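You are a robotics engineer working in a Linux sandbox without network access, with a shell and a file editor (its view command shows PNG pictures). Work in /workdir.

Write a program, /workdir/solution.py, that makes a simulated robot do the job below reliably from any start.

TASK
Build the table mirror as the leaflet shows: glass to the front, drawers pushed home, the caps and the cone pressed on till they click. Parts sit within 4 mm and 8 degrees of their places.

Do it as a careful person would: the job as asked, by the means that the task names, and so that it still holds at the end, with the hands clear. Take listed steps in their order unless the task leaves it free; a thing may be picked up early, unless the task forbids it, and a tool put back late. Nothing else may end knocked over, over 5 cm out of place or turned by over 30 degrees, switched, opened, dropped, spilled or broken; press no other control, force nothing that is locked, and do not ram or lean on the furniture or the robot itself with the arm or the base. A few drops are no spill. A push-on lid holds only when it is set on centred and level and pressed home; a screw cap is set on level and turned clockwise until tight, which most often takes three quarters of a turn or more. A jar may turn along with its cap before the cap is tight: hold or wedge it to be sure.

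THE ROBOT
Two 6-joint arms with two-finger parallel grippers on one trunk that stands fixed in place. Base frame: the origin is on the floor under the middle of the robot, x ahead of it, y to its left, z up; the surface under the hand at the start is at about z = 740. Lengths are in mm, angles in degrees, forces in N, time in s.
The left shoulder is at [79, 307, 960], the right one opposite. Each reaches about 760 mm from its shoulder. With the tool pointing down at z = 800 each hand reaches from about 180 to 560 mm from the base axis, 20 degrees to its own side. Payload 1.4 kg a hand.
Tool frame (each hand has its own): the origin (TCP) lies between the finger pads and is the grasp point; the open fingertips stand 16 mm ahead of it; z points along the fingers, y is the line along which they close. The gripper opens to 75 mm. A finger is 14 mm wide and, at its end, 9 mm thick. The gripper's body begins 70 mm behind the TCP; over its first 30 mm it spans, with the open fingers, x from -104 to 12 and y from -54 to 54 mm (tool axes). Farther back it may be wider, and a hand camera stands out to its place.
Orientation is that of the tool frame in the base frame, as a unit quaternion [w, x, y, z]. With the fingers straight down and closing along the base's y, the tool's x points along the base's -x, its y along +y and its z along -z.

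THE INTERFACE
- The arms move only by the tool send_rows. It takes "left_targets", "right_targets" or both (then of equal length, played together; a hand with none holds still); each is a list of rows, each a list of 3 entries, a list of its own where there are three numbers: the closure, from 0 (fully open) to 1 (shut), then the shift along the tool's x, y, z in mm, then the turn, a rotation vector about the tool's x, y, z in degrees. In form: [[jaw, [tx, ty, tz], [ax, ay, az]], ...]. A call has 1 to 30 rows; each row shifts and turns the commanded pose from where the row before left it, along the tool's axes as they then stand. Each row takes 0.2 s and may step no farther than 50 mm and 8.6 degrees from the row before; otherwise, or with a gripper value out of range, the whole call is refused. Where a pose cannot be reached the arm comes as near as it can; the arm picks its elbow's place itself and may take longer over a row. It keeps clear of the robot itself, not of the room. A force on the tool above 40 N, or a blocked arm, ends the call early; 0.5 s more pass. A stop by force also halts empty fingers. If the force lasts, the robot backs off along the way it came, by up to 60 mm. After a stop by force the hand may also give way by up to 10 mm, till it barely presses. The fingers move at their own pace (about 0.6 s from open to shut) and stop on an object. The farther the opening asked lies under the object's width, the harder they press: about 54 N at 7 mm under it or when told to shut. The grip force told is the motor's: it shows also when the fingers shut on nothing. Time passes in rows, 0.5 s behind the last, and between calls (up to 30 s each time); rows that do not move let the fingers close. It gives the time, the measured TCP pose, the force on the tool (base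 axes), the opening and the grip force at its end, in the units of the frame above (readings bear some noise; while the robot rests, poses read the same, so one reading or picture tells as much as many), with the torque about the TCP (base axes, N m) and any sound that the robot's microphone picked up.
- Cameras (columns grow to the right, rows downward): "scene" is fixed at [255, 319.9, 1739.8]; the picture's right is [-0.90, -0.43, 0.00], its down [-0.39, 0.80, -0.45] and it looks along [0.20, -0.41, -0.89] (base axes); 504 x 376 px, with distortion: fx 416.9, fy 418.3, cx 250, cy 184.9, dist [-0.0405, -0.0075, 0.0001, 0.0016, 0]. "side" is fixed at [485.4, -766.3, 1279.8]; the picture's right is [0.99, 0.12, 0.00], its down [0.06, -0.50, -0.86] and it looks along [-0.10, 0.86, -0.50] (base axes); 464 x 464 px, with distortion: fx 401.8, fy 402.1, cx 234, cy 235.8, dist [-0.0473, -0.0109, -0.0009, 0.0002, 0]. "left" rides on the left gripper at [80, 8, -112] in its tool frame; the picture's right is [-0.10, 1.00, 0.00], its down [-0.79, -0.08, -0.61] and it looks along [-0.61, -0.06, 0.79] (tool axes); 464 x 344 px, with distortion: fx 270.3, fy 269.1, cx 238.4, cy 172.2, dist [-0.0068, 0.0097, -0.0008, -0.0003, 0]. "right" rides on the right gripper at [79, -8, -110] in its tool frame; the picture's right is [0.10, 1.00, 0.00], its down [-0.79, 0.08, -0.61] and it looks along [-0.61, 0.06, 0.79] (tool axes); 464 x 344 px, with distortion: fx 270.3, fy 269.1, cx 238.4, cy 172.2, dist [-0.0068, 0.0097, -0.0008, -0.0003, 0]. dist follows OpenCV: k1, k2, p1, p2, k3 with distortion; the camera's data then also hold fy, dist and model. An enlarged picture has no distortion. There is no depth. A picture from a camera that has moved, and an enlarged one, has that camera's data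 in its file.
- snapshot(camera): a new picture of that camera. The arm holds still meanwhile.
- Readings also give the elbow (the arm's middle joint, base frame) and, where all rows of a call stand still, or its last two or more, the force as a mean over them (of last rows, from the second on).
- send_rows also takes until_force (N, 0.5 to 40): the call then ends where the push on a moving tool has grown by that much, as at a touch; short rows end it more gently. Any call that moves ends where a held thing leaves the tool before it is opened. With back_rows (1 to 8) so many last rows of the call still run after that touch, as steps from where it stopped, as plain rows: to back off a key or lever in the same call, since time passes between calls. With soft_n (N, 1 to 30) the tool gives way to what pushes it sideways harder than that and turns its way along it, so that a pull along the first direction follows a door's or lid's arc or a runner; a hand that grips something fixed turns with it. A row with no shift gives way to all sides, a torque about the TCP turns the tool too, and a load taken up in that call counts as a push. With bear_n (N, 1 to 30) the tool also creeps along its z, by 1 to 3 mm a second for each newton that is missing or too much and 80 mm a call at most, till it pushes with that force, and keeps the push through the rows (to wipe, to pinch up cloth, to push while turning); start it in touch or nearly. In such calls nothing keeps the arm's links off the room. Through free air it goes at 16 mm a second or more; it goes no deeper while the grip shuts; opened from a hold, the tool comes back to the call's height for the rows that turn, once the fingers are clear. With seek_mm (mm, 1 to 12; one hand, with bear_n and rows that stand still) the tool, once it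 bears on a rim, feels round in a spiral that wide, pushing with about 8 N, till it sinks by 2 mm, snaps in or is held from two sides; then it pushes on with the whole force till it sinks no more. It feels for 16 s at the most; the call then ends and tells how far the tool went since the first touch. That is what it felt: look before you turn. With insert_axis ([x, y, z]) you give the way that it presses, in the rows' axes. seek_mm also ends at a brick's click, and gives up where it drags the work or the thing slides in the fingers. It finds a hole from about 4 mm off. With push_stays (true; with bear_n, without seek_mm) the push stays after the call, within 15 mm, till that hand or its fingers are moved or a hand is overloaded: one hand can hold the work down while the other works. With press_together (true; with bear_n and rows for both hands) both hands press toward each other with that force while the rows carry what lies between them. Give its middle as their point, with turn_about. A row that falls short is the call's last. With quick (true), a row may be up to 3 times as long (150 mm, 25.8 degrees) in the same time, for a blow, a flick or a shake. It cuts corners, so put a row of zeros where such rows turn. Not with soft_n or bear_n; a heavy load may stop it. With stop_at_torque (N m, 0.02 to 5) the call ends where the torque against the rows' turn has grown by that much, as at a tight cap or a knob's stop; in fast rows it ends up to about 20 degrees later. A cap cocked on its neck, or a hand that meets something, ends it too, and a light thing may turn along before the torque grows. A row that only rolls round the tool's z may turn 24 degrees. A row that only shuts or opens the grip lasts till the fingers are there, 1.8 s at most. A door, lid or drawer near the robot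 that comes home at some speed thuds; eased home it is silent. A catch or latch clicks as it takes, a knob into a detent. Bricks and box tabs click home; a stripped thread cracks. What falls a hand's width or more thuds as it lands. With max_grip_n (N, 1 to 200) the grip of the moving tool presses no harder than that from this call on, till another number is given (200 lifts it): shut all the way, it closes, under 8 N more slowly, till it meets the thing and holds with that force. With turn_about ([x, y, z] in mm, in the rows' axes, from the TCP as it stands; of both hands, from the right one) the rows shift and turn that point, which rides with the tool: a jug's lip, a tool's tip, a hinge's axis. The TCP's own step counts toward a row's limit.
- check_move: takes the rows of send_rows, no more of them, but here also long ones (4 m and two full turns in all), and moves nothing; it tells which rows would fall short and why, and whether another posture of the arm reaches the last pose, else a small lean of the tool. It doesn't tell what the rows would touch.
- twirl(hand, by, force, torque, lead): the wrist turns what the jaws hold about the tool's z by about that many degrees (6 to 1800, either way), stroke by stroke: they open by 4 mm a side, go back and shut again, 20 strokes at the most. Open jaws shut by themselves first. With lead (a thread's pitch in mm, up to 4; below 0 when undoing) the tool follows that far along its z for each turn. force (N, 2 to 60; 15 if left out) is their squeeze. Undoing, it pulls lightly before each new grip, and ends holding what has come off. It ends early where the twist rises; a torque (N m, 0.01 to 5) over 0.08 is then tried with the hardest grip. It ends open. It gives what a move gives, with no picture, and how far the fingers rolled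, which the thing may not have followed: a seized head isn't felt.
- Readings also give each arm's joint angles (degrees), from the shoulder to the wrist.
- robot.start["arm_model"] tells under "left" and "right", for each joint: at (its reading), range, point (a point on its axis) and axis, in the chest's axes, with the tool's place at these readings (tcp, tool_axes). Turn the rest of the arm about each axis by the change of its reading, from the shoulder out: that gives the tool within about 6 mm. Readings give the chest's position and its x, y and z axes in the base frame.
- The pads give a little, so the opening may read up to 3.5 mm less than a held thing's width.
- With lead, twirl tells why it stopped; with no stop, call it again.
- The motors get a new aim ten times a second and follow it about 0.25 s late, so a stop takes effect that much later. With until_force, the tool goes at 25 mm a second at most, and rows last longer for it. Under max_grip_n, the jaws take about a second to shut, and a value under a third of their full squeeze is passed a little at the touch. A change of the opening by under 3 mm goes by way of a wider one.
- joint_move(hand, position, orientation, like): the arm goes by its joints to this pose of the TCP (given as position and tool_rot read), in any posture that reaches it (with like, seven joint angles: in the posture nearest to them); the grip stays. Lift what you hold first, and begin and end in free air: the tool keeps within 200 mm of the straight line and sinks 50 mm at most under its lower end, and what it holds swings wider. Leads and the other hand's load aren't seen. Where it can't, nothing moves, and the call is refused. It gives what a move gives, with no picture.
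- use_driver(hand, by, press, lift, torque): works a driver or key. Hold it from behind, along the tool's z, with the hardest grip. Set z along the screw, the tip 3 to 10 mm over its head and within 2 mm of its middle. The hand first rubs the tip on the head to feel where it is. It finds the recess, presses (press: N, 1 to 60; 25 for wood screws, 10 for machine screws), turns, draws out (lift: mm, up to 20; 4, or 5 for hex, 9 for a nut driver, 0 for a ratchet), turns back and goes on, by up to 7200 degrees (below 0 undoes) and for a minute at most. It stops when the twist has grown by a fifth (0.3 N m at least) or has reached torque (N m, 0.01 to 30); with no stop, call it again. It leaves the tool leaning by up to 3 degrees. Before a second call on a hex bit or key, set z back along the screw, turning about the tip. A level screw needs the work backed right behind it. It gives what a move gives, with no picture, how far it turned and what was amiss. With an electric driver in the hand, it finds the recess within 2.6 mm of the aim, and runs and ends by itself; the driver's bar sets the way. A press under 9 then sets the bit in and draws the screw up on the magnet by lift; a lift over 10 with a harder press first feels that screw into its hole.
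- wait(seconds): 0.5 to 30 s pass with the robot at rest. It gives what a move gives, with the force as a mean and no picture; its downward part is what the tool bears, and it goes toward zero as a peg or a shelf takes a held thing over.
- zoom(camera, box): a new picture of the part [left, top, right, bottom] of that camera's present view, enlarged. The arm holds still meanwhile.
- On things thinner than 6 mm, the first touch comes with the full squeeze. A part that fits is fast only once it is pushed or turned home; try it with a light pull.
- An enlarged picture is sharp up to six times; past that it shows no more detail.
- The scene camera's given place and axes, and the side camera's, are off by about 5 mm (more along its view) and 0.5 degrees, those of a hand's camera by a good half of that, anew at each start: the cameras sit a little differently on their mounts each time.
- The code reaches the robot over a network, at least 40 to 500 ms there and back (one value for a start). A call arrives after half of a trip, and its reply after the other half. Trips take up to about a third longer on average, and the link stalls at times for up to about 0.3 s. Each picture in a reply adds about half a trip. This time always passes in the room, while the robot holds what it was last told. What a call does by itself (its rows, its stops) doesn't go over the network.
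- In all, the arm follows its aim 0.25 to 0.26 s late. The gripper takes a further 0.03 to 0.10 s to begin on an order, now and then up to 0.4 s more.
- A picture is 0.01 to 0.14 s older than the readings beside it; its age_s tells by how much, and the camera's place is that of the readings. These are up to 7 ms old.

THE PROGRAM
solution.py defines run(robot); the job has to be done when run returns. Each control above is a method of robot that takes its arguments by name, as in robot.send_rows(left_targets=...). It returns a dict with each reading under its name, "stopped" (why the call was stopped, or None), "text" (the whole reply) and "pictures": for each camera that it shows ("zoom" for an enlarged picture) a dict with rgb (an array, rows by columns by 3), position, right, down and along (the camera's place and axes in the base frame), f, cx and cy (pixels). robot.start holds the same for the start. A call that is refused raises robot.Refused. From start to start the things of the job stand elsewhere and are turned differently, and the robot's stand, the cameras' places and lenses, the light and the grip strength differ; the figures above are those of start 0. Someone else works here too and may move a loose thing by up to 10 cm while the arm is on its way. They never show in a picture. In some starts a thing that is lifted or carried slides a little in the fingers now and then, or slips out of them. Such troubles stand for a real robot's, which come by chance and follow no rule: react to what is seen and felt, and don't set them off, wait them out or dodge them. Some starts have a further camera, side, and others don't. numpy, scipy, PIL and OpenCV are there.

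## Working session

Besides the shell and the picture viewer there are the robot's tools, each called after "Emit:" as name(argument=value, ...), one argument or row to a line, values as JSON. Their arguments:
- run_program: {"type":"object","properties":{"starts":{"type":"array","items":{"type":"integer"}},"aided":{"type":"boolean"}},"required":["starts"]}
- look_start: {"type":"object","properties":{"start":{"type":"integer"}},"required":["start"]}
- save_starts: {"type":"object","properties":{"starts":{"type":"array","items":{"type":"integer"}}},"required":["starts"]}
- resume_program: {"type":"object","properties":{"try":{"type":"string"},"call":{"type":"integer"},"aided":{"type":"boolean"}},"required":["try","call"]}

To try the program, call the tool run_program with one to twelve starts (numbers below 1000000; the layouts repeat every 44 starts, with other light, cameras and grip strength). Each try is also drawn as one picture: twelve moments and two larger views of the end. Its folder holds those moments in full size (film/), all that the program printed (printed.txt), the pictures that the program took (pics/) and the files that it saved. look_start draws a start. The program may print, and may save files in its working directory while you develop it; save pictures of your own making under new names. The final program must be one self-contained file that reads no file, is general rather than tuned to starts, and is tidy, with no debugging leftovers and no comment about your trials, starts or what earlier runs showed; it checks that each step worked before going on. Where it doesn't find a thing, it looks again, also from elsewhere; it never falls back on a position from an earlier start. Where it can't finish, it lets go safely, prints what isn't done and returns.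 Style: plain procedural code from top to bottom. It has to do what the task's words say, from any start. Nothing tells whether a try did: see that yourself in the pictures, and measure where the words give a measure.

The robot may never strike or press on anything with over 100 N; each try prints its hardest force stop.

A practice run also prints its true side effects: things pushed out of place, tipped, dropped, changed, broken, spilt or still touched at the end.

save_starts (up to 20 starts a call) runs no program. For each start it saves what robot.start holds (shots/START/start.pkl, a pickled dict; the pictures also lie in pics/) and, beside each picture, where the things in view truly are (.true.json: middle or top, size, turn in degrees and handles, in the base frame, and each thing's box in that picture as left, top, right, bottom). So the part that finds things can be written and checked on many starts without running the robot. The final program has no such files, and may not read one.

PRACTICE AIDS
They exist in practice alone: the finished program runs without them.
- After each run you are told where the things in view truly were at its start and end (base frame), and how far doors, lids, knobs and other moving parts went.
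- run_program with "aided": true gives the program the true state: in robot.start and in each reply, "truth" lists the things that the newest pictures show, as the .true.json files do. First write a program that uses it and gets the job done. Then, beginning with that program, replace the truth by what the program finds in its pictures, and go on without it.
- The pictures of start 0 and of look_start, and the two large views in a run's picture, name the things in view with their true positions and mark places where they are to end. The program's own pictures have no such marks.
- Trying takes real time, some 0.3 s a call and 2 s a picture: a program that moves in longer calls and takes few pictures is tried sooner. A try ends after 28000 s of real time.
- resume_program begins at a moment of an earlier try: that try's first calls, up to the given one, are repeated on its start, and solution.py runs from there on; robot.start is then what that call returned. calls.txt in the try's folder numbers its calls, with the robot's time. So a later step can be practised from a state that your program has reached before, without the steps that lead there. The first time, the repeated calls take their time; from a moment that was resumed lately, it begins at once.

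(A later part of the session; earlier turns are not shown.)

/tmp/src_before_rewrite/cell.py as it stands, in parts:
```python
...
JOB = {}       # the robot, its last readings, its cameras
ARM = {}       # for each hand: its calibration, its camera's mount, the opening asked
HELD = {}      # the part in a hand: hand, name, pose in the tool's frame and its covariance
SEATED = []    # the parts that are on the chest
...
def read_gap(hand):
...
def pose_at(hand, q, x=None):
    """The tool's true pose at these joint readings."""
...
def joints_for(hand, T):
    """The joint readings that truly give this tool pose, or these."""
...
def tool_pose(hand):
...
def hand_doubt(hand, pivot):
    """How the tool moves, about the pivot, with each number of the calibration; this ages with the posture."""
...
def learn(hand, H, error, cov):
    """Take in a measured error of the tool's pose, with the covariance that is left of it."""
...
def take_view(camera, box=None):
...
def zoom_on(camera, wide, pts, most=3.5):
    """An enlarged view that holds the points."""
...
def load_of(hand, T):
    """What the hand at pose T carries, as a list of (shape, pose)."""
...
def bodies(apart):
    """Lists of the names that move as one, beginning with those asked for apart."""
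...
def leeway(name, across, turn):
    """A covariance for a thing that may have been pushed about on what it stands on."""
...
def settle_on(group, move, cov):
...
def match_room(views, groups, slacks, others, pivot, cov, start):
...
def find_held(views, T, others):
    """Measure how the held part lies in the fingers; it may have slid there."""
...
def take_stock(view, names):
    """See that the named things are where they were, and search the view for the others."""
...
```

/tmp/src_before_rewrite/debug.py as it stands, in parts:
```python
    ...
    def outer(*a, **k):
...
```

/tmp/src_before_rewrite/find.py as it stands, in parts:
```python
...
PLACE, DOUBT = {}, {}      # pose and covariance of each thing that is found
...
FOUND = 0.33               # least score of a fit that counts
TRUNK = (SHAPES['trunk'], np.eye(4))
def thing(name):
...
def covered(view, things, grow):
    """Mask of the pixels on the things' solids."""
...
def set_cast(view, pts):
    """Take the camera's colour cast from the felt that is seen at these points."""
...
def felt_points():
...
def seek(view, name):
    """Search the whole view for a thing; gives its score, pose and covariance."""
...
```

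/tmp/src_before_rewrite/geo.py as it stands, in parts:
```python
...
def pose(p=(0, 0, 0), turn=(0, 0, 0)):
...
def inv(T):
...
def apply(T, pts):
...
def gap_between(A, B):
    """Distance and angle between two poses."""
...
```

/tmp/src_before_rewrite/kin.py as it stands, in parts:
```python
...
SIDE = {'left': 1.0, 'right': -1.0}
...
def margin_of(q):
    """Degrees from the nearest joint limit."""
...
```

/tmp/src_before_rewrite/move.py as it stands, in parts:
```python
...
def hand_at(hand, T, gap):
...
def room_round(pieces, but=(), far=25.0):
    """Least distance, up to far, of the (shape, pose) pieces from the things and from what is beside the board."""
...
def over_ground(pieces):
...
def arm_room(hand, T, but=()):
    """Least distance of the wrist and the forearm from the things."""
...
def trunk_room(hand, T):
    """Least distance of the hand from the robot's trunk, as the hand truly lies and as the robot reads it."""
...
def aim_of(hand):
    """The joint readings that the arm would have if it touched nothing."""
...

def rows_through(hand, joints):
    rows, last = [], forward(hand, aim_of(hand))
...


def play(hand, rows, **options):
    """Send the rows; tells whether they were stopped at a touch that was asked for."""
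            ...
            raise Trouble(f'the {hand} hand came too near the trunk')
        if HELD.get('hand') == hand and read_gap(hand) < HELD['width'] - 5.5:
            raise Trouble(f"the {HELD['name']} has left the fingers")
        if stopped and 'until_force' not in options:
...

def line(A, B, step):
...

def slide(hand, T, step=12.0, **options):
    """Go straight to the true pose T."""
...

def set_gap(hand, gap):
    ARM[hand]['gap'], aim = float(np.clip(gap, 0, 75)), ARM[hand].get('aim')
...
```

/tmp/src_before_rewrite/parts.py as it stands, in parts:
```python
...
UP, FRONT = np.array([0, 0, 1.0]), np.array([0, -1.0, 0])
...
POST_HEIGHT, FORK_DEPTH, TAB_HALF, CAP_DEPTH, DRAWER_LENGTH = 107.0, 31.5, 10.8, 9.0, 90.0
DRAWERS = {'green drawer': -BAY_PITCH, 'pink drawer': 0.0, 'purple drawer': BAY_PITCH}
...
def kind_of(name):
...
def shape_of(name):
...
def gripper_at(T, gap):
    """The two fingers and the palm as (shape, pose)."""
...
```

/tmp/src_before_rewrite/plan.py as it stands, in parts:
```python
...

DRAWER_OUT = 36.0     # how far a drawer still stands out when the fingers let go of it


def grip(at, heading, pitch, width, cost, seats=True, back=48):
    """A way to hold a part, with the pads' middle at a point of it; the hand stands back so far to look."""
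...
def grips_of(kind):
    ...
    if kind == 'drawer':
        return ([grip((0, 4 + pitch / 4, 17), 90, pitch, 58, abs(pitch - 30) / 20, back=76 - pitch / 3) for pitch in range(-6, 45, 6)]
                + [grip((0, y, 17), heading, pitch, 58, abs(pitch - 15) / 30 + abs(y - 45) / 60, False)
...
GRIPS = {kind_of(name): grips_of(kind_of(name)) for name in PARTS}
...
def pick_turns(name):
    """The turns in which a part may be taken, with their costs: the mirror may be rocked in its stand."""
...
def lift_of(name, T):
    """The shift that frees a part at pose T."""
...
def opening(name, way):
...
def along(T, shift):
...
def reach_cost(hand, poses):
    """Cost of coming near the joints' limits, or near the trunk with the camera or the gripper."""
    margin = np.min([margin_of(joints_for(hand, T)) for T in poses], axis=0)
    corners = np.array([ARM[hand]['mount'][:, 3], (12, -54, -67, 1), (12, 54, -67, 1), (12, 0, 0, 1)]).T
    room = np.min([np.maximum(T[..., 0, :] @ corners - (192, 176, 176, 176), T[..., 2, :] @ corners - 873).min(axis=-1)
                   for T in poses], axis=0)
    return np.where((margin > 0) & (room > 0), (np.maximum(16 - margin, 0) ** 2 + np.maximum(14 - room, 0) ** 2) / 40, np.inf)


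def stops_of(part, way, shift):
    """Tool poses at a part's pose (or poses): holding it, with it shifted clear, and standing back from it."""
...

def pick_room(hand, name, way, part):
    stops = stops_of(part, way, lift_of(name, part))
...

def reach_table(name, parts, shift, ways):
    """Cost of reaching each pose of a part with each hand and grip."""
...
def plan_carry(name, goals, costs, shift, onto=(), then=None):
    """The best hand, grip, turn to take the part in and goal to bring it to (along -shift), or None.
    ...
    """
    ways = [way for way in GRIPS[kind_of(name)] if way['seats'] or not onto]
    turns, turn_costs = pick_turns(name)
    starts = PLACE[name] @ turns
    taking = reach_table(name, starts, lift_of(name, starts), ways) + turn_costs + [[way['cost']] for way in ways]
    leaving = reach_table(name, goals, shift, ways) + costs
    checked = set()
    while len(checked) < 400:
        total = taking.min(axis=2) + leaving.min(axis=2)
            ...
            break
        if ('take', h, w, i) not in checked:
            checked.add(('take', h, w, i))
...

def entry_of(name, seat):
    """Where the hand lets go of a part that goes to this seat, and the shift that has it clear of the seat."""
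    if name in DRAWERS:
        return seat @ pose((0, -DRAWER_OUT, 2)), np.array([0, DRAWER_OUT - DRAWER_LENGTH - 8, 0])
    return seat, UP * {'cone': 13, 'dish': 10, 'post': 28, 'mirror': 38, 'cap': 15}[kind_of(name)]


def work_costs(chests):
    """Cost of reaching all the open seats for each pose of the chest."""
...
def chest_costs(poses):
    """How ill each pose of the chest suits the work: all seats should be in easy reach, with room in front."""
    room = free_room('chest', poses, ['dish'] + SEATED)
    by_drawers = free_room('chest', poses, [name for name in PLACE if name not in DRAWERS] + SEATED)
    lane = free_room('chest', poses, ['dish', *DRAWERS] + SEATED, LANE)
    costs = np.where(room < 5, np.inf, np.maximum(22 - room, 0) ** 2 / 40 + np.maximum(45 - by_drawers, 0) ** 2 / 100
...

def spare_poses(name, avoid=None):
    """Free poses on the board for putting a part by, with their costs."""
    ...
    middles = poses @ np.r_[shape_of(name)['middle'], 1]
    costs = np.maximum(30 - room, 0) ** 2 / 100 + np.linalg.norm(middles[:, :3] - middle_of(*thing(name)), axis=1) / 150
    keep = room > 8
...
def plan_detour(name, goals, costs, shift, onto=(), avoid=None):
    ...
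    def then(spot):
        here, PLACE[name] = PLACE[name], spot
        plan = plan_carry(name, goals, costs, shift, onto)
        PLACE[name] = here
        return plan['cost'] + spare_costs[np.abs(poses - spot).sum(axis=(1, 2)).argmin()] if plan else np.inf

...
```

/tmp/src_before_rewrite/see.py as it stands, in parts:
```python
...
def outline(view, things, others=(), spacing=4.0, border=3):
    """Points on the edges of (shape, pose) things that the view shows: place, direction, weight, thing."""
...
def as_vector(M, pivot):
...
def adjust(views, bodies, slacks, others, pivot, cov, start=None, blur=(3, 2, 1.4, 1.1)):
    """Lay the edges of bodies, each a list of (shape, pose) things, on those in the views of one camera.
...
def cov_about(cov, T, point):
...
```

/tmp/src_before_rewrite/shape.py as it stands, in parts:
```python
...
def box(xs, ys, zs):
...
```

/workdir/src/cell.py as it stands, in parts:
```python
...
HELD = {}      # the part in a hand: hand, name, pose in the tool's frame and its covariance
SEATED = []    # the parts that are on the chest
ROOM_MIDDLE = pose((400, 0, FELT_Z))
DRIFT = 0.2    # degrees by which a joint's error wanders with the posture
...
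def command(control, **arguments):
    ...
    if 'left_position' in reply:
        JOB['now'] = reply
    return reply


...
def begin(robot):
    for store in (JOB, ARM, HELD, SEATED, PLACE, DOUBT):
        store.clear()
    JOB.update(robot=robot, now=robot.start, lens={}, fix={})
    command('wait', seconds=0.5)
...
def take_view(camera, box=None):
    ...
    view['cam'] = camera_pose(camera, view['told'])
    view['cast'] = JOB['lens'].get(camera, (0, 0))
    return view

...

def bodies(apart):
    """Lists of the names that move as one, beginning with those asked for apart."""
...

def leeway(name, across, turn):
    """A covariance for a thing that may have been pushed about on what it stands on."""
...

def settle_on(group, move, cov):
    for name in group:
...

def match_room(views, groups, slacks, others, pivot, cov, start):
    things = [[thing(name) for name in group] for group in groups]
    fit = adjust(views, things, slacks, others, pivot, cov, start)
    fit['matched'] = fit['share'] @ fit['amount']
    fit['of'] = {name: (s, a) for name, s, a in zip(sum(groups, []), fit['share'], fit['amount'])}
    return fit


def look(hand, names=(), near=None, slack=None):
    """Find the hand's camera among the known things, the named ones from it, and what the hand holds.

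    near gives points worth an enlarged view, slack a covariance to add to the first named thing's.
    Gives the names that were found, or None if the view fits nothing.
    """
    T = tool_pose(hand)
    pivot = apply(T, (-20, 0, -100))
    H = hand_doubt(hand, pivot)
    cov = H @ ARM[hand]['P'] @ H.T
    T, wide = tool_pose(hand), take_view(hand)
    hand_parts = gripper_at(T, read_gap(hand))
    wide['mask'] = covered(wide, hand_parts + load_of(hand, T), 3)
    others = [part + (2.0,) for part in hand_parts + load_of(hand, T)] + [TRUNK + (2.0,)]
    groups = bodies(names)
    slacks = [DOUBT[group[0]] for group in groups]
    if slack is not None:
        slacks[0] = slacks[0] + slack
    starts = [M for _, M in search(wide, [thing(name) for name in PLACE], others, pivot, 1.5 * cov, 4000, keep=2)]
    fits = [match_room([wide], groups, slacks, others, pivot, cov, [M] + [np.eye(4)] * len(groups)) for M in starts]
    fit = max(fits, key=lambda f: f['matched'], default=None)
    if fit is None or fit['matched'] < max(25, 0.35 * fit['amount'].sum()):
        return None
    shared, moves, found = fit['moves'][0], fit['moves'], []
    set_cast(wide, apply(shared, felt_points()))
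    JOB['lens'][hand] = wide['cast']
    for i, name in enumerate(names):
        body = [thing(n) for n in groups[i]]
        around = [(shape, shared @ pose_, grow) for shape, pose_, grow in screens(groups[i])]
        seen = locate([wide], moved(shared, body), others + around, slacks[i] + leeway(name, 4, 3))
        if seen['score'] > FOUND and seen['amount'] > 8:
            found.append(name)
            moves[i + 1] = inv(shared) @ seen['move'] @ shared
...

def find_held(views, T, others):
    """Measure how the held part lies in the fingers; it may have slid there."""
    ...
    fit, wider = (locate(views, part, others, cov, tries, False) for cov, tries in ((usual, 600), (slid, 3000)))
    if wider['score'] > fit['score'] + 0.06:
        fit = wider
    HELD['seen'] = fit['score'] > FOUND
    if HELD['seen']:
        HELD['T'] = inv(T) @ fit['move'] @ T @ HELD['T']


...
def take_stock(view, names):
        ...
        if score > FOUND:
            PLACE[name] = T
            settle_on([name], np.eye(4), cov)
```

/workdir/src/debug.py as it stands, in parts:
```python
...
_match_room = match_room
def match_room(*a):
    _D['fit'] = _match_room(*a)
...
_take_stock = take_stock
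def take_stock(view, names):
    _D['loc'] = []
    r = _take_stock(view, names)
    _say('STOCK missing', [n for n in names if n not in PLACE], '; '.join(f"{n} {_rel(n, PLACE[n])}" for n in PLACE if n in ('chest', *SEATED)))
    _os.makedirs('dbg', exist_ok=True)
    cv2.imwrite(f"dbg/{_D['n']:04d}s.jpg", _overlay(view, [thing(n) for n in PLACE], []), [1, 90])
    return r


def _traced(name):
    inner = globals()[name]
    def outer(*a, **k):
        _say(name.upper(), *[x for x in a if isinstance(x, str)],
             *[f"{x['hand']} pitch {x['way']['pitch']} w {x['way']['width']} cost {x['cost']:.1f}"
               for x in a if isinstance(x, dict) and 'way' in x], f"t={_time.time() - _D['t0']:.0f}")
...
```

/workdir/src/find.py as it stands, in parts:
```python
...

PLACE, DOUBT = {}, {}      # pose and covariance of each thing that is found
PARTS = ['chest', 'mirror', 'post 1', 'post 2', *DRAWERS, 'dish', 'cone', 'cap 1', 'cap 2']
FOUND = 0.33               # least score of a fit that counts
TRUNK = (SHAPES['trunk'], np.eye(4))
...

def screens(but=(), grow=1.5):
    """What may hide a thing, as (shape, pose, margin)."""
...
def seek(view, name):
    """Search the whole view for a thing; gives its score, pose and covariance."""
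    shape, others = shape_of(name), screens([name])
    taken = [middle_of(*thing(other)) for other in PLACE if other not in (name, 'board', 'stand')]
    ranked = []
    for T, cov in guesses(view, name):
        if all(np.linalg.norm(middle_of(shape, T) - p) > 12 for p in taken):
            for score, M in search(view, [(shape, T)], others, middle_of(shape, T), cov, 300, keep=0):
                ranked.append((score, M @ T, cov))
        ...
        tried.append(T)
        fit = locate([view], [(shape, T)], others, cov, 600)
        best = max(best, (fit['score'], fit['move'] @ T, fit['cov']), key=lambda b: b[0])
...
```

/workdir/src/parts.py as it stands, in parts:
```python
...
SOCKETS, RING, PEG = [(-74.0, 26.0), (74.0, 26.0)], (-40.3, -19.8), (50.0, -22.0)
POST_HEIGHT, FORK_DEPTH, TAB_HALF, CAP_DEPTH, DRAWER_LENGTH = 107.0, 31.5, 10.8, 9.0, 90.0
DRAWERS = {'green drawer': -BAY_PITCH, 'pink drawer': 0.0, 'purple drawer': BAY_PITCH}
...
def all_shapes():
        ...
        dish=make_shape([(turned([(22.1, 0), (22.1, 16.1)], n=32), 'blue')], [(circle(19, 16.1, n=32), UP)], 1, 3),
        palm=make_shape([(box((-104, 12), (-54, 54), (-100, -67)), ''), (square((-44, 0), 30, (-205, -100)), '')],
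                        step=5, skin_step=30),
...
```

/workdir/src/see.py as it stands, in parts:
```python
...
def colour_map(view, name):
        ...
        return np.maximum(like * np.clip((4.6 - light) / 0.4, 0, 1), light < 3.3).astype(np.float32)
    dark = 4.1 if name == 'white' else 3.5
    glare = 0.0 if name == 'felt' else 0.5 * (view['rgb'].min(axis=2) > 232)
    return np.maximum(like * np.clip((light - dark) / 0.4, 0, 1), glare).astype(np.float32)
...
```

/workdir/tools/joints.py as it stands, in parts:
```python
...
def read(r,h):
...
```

```bash
cd /workdir && cat > tools/ed.py <<'E'
"""sub(file, old, new): exact single replacement in src/"""
def sub(f, old, new):
    p=f'/workdir/src/{f}.py'; s=open(p).read()
    assert s.count(old)==1, (f, s.count(old), old[:70])
    open(p,'w').write(s.replace(old,new))
def between(f, a, b, new):
    p=f'/workdir/src/{f}.py'; s=open(p).read()
    i=s.index(a); j=s.index(b,i+1) if b else len(s)
    open(p,'w').write(s[:i]+new+s[j:])
E
python3 - <<'E'
import sys; sys.path.insert(0,'tools')
from ed import *
# parts
sub('parts',"POST_HEIGHT, FORK_DEPTH, TAB_HALF, CAP_DEPTH, DRAWER_LENGTH = 107.0, 31.5, 10.8, 9.0, 90.0","POST_HEIGHT, FORK_DEPTH, TAB_HALF, CAP_DEPTH, DRAWER_LENGTH = 107.0, 32.0, 10.4, 9.0, 90.0")
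sub('parts',"box((-104, 12), (-54, 54), (-100, -67))","box((-104, 9), (-54, 54), (-100, -68))")
# see
sub('see',"    dark = 4.1 if name == 'white' else 3.5\n","    dark = (4.1 if name == 'white' else 3.5) - 0.6 * view.get('shaded', False)\n")
# find
sub('find',"PLACE, DOUBT = {}, {}      # pose and covariance of each thing that is found\n",
"PLACE, DOUBT = {}, {}      # pose and covariance of each thing that is found\nSEATED = {}                # the parts that are on the chest, with their poses in its frame\n")
sub('find','''def screens(but=(), grow=1.5):''','''def riders_of(name):
    """What moves along with a thing, as (shape, pose in its frame)."""
    return [(shape_of(n), T) for n, T in SEATED.items() if name == 'chest']


def screens(but=(), grow=1.5):''')
sub('find','''    shape, others = shape_of(name), screens([name])
''','''    shape, others = shape_of(name), screens([name])
    body = [(shape, np.eye(4))] + riders_of(name)
''')
sub('find',"search(view, [(shape, T)], others, middle_of(shape, T), cov, 300, keep=0)","search(view, moved(T, body), others, middle_of(shape, T), cov, 300, keep=0)")
sub('find',"fit = locate([view], [(shape, T)], others, cov, 600)","fit = locate([view], moved(T, body), others, cov, 600)")
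# cell
sub('cell',"SEATED = []    # the parts that are on the chest\n","DONE = []      # the parts that are known to sit as they should\n")
sub('cell','''        JOB['now'] = reply
    return reply''','''        JOB['now'] = reply
    JOB['heard'] += ' ' + str(reply.get('heard', ''))
    return reply''')
sub('cell',"for store in (JOB, ARM, HELD, SEATED, PLACE, DOUBT):","for store in (JOB, ARM, HELD, SEATED, DONE, PLACE, DOUBT):")
sub('cell',"JOB.update(robot=robot, now=robot.start, lens={}, fix={})","JOB.update(robot=robot, now=robot.start, lens={}, fix={}, heard='')")
sub('cell',"    view['cast'] = JOB['lens'].get(camera, (0, 0))\n","    view.update(cast=JOB['lens'].get(camera, (0, 0)), shaded=camera in ARM)\n")
between('cell','def bodies(apart):','def leeway','''def bodies(first):
    """Lists of the names that move as one, beginning with those of the given names."""
    names = list(first) + [name for name in PLACE if name not in first and name not in SEATED]
    return [[name, *SEATED] if name == 'chest' else [name] for name in names]


''')
between('cell','def settle_on(','def match_room','''def settle_on(name, T, cov):
    PLACE[name], DOUBT[name] = T, None
    DOUBT[name] = cov + leeway(name, 0.6, 0.4)
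    if name == 'chest':
        PLACE.update({rider: T @ seat for rider, seat in SEATED.items()})


def set_on_chest(name, seat):
    SEATED[name], PLACE[name] = seat, PLACE['chest'] @ seat


def forget(name):
    for lost in bodies([name])[0]:
        PLACE.pop(lost, None)
    SEATED.pop(name, None)


''')
sub('cell',"    PLACE[name], DOUBT[name] = T, None\n","    PLACE[name] = T\n")
between('cell','def match_room','def find_held','''def match_room(views, groups, slacks, others, pivot, cov, start):
    fit = adjust(views, [[thing(name) for name in group] for group in groups], slacks, others, pivot, cov, start)
    return dict(fit, matched=fit['share'] @ fit['amount'])


def look(hand, name=None, near=None, slack=0):
    """Find the hand's camera among the known things, the named one from it, and what the hand holds.

    near gives points worth an enlarged view, slack a covariance to add to the named thing's.
    Tells whether the thing is 'found', 'hidden' or 'gone', or whether the view is 'unclear'.
    """
    pivot = apply(tool_pose(hand), (-20, 0, -100))
    H = hand_doubt(hand, pivot)
    cov = H @ ARM[hand]['P'] @ H.T
    T, wide = tool_pose(hand), take_view(hand)
    hand_parts = gripper_at(T, read_gap(hand))
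    wide['mask'] = covered(wide, hand_parts + load_of(hand, T), 3)
    others = [part + (1.2,) for part in hand_parts + load_of(hand, T) + [TRUNK]]
    groups = bodies([name or 'board'])
    slacks = [DOUBT[group[0]] + slack * (group[0] == name) for group in groups]
    JOB['views'], JOB['screens'] = [wide], others
    starts = [M for _, M in search(wide, [thing(n) for n in PLACE], others, pivot, 1.5 * cov, 4000, keep=2)]
    fits = [match_room([wide], groups, slacks, others, pivot, cov, [M] + [np.eye(4)] * len(groups)) for M in starts]
    fit = max(fits, key=lambda f: f['matched'], default=None)
    if fit is None or fit['matched'] < max(25, 0.35 * fit['amount'].sum()):
        return 'unclear'
    shared, moves, verdict = fit['moves'][0], fit['moves'], 'found'
    set_cast(wide, apply(shared, felt_points()))
    JOB['lens'][hand] = wide['cast']
    if name:
        body = moved(shared, [thing(n) for n in groups[0]])
        around = others + [(shape, shared @ at, grow) for shape, at, grow in screens(groups[0])]
        seen = locate([wide], body, around, slacks[0] + leeway(name, 4, 3))
        if seen['score'] > FOUND and seen['amount'] > 8:
            moves[1] = inv(shared) @ seen['move'] @ shared
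            step = as_vector(moves[1], middle_of(*thing(name)))
            slacks[0] = slacks[0] + np.outer(step, step)
        else:
            verdict = 'hidden' if outline(wide, body, around)[2].sum() < 1.2 * shape_of(name)['radius'] / 4 else 'gone'
        if near is None:
            near = apply(moves[1] @ PLACE[name], shape_of(name)['corners'])
    if near is not None and len(near) and verdict != 'gone':
        JOB['views'].append(zoom_on(hand, wide, apply(shared, near)))
    fit = match_room(JOB['views'], groups, slacks, others, pivot, cov, moves)
    if HELD.get('hand') == hand:
        find_held(JOB['views'], T, [part + (1.0,) for part in hand_parts]
                  + [(shape, fit['moves'][0] @ at, grow) for shape, at, grow in screens()])
    learn(hand, H, as_vector(inv(fit['moves'][0]), pivot), fit['covs'][0])
    if name and verdict == 'found':
        settle_on(name, fit['moves'][1] @ PLACE[name], fit['covs'][1])
    for view in JOB['views']:
        view['cam'] = inv(fit['moves'][0]) @ view['cam']
    JOB['screens'] = [(shape, inv(fit['moves'][0]) @ at, grow) for shape, at, grow in others]
    return verdict


def measure(name, seat, play):
    """Find a part round a seat on the chest in the last look's views, given its play there.

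    Gives its pose in the chest's frame, or None, and whether enough of it is in view to tell.
    """
    part = (shape_of(name), PLACE['chest'] @ seat)
    others = JOB['screens'] + screens([name], -0.3)
    cov = cov_about(play, PLACE['chest'] @ pose(middle_of(part[0], seat)), middle_of(*part))
    views = sorted(JOB['views'], key=lambda view: outline(view, [part], others)[2].sum())
    fit = locate(views, [part], others, cov, 1000, False)
    plain = outline(views[-1], [part], others)[2].sum() > 12
    return inv(PLACE['chest']) @ fit['move'] @ part[1] if fit['score'] > FOUND else None, plain


''')
sub('cell','''    if wider['score'] > fit['score'] + 0.06:
        fit = wider
    HELD['seen'] = fit['score'] > FOUND
    if HELD['seen']:
        HELD['T'] = inv(T) @ fit['move'] @ T @ HELD['T']
''','''    if wider['share'] > fit['share'] + 0.08 and wider['score'] > fit['score']:
        fit = wider
    if fit['score'] > FOUND:
        HELD['T'] = inv(T) @ fit['move'] @ T @ HELD['T']
        HELD['way'] = dict(HELD['way'], G=inv(HELD['T']))
''')
between('cell','def take_stock',None,'''def take_stock(view, names):
    """See that the named things are where they were, and search the view for the others."""
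    for name in [name for name in names if name in PLACE]:
        group = bodies([name])[0]
        fit = locate([view], [thing(n) for n in group], screens(group), DOUBT[name] + leeway(name, 3, 2))
        if fit['score'] > FOUND:
            settle_on(name, fit['move'] @ PLACE[name], fit['cov'])
        elif name != 'stand':
            forget(name)
    for name in [name for name in names if name not in PLACE]:
        score, T, cov = seek(view, name)
        if score > FOUND:
            settle_on(name, T, cov)
''')
# move
sub('move',"read_gap(hand) < HELD['width'] - 5.5:\n            raise","not still_held():\n            raise")
sub('move','''def rows_through(''','''def still_held():
    return read_gap(HELD['hand']) > max(HELD['way']['width'] - 5.5, 1.0)


def rows_through(''')
between('move','def slide(','def set_gap','''def slide(hand, *stops, step=12.0, **options):
    """Go straight from each true pose to the next."""
    stops = [pose_at(hand, aim_of(hand)), *stops]
    poses = np.vstack([line(A, B, step) for A, B in zip(stops, stops[1:])])
    return play(hand, rows_through(hand, joints_for(hand, poses)), **options)


def push(hand, *stops, step=3.0):
    """Aim at the poses though something may be in the way; gives how far the soft arm stays behind the last."""
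    slide(hand, *stops, step=step)
    ARM[hand]['aim'] = joints_for(hand, stops[-1])
    return stops[-1][:3, 3] - tool_pose(hand)[:3, 3]


def move_to(hand, T, step=12.0, within=1.3):
    """Go straight to T and take up what the soft joints leave over."""
    for _ in range(3):
        distance, angle = gap_between(tool_pose(hand), T)
        if distance < within and angle < within / 1.5:
            break
        slide(hand, T, step=step)


''')
# plan
sub('plan',"abs(pitch - 30) / 20, back=76 - pitch / 3) for pitch in range(-6, 45, 6)]","abs(pitch - 30) / 20 + 2 * (pitch < 10), back=76 - pitch / 3)\n                 for pitch in range(-6, 45, 6)]")
sub('plan','''    margin = np.min([margin_of(joints_for(hand, T)) for T in poses], axis=0)
''','''    joints = [joints_for(hand, T) for T in poses]
    margin = np.min([margin_of(q) for q in joints], axis=0)
    stretch = np.maximum(44 - np.minimum(joints[0][..., 2], joints[1][..., 2]), 0)
''')
sub('plan','''    return np.where((margin > 0) & (room > 0), (np.maximum(16 - margin, 0) ** 2 + np.maximum(14 - room, 0) ** 2) / 40, np.inf)
''','''    cost = (np.maximum(14 - margin, 0) ** 2 + np.maximum(14 - room, 0) ** 2 + 1.5 * stretch ** 2) / 40
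    return np.where((margin > 0) & (room > 0), cost, np.inf)
''')
sub('plan','"""Cost of coming near the joints\' limits, or near the trunk with the camera or the gripper."""','"""Cost of coming near the joints\' limits or the trunk, and of a stretched arm, which is unsteady."""')
between('plan','def pick_room','def reach_table','''def out_of_sight(hand, T, spot, but):
    """Whether another thing stands between the spot and the camera of the hand at T."""
    eye = apply(T, ARM[hand]['mount'][:3, 3])
    return any(hidden_by(shape, at, eye, spot[None], grow)[0] for shape, at, grow in screens(but, 4.0))


def pick_room(hand, name, way, part):
    stops = stops_of(part, way, lift_of(name, part))
    room = min(min(room_round(hand_at(hand, T, opening(name, way)), [name]), arm_room(hand, T), trunk_room(hand, T),
                   over_ground(hand_at(hand, T, 0)[2:]) - 6) for T in stops)
    return min(room, 6) if out_of_sight(hand, stops[2], stops[0][:3, 3], [name]) else room


def place_room(hand, name, way, part, shift, onto):
    stops, shape = stops_of(part, way, shift), shape_of(name)
    hands = [hand_at(hand, T, min(75, way['width'] + 10)) for T in stops]
    room = min(min(room_round(pieces[2:], [name]), arm_room(hand, T, [name]), trunk_room(hand, T), over_ground(pieces[2:]) - 6,
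                   room_round(pieces[:2], [name] + onto), room_round(pieces[:2], [name]) + 7 * bool(onto))
               for T, pieces in zip(stops, hands))
    room = min(room, room_round([(shape, part), (shape, along(part, shift))], [name, *onto, *(SEATED if onto else ())]))
    screened = onto and out_of_sight(hand, stops[1], part[:3, 3] + shift, [name, 'chest', 'post 1', 'post 2'])
    return min(room, 4) if screened else room


''')
between('plan','''    ways = [way for way in GRIPS[kind_of(name)] if way['seats'] or not onto]
    turns, turn_costs = pick_turns(name)
    starts = PLACE[name] @ turns
    taking = reach_table(name, starts, lift_of(name, starts), ways) + turn_costs + [[''','''    while len(checked) < 400''','''    in_hand = HELD.get('name') == name
    ways = [way for way in ([HELD['way']] if in_hand else GRIPS[kind_of(name)]) if way['seats'] or not onto]
    if not ways:
        return None
    if in_hand:
        turns, taking = [np.eye(4)], np.array([[[0.0 if hand == HELD['hand'] else np.inf]] for hand in SIDE])
    else:
        turns, turn_costs = pick_turns(name)
        starts = PLACE[name] @ turns
        taking = reach_table(name, starts, lift_of(name, starts), ways) + turn_costs + [[way['cost']] for way in ways]
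    leaving = reach_table(name, goals, shift, ways) + costs
    checked = set()
''')
sub('plan',"        if ('take', h, w, i) not in checked:","        if not in_hand and ('take', h, w, i) not in checked:")
between('plan','def entry_of','def work_costs','''def entry_of(name, seat):
    """Where the hand lets go of a part that goes to this seat, and the shift that has it clear of the seat."""
    clear = DEPTH[kind_of(name)] + CLEAR
    return (seat @ pose((0, -DRAWER_OUT, 3)), FRONT * clear) if name in DRAWERS else (seat, UP * clear)


''')
sub('plan',"DRAWER_OUT = 36.0     # how far a drawer still stands out when the fingers let go of it\n",
'''DRAWER_OUT = 36.0     # how far a drawer still stands out when the fingers let go of it
CLEAR = 7.0           # how far before its seat's mouth a part is lined up
DEPTH = {'drawer': DRAWER_LENGTH - DRAWER_OUT, 'cone': 7.5, 'dish': 4.0, 'post': 22.0, 'mirror': FORK_DEPTH, 'cap': CAP_DEPTH}
''')
s=open('src/plan.py').read()
s=s.replace("['dish'] + SEATED","['dish', *SEATED]").replace("[name for name in PLACE if name not in DRAWERS] + SEATED","[name for name in PLACE if name not in DRAWERS or name in SEATED]").replace("['dish', *DRAWERS] + SEATED","['dish', *DRAWERS, *SEATED]")
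open('src/plan.py','w').write(s)
sub('plan',"np.linalg.norm(middles[:, :3] - middle_of(*thing(name)), axis=1) / 150","np.linalg.norm(middles[:, :3] - whereabouts(name), axis=1) / 150")
sub('plan','''def spare_poses(''','''def whereabouts(name):
    return tool_pose(HELD['hand'])[:3, 3] if HELD.get('name') == name else middle_of(*thing(name))


def spare_poses(''')
sub('plan','''        here, PLACE[name] = PLACE[name], spot
        plan = plan_carry(name, goals, costs, shift, onto)
        PLACE[name] = here
''','''        places, held = dict(PLACE), dict(HELD)
        PLACE[name] = spot
        HELD.clear()
        plan = plan_carry(name, goals, costs, shift, onto)
        PLACE.pop(name)
        PLACE.update(places)
        HELD.update(held)
''')
E
grep -n "SEATED" src/plan.py
```

```text
112:    room = min(room, room_round([(shape, part), (shape, along(part, shift))], [name, *onto, *(SEATED if onto else ())]))
195:    for name in [name for name in PARTS[1:] if name not in SEATED and name in PLACE]:
211:    room = free_room('chest', poses, ['dish', *SEATED])
212:    by_drawers = free_room('chest', poses, [name for name in PLACE if name not in DRAWERS or name in SEATED])
213:    lane = free_room('chest', poses, ['dish', *DRAWERS, *SEATED], LANE)
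215:                     + (lane < 3) * 5 + (free_room('chest', poses, ['dish', *SEATED], LANE) < 3) * 1.5 + (1 + poses[:, 1, 0]) * 3)
```

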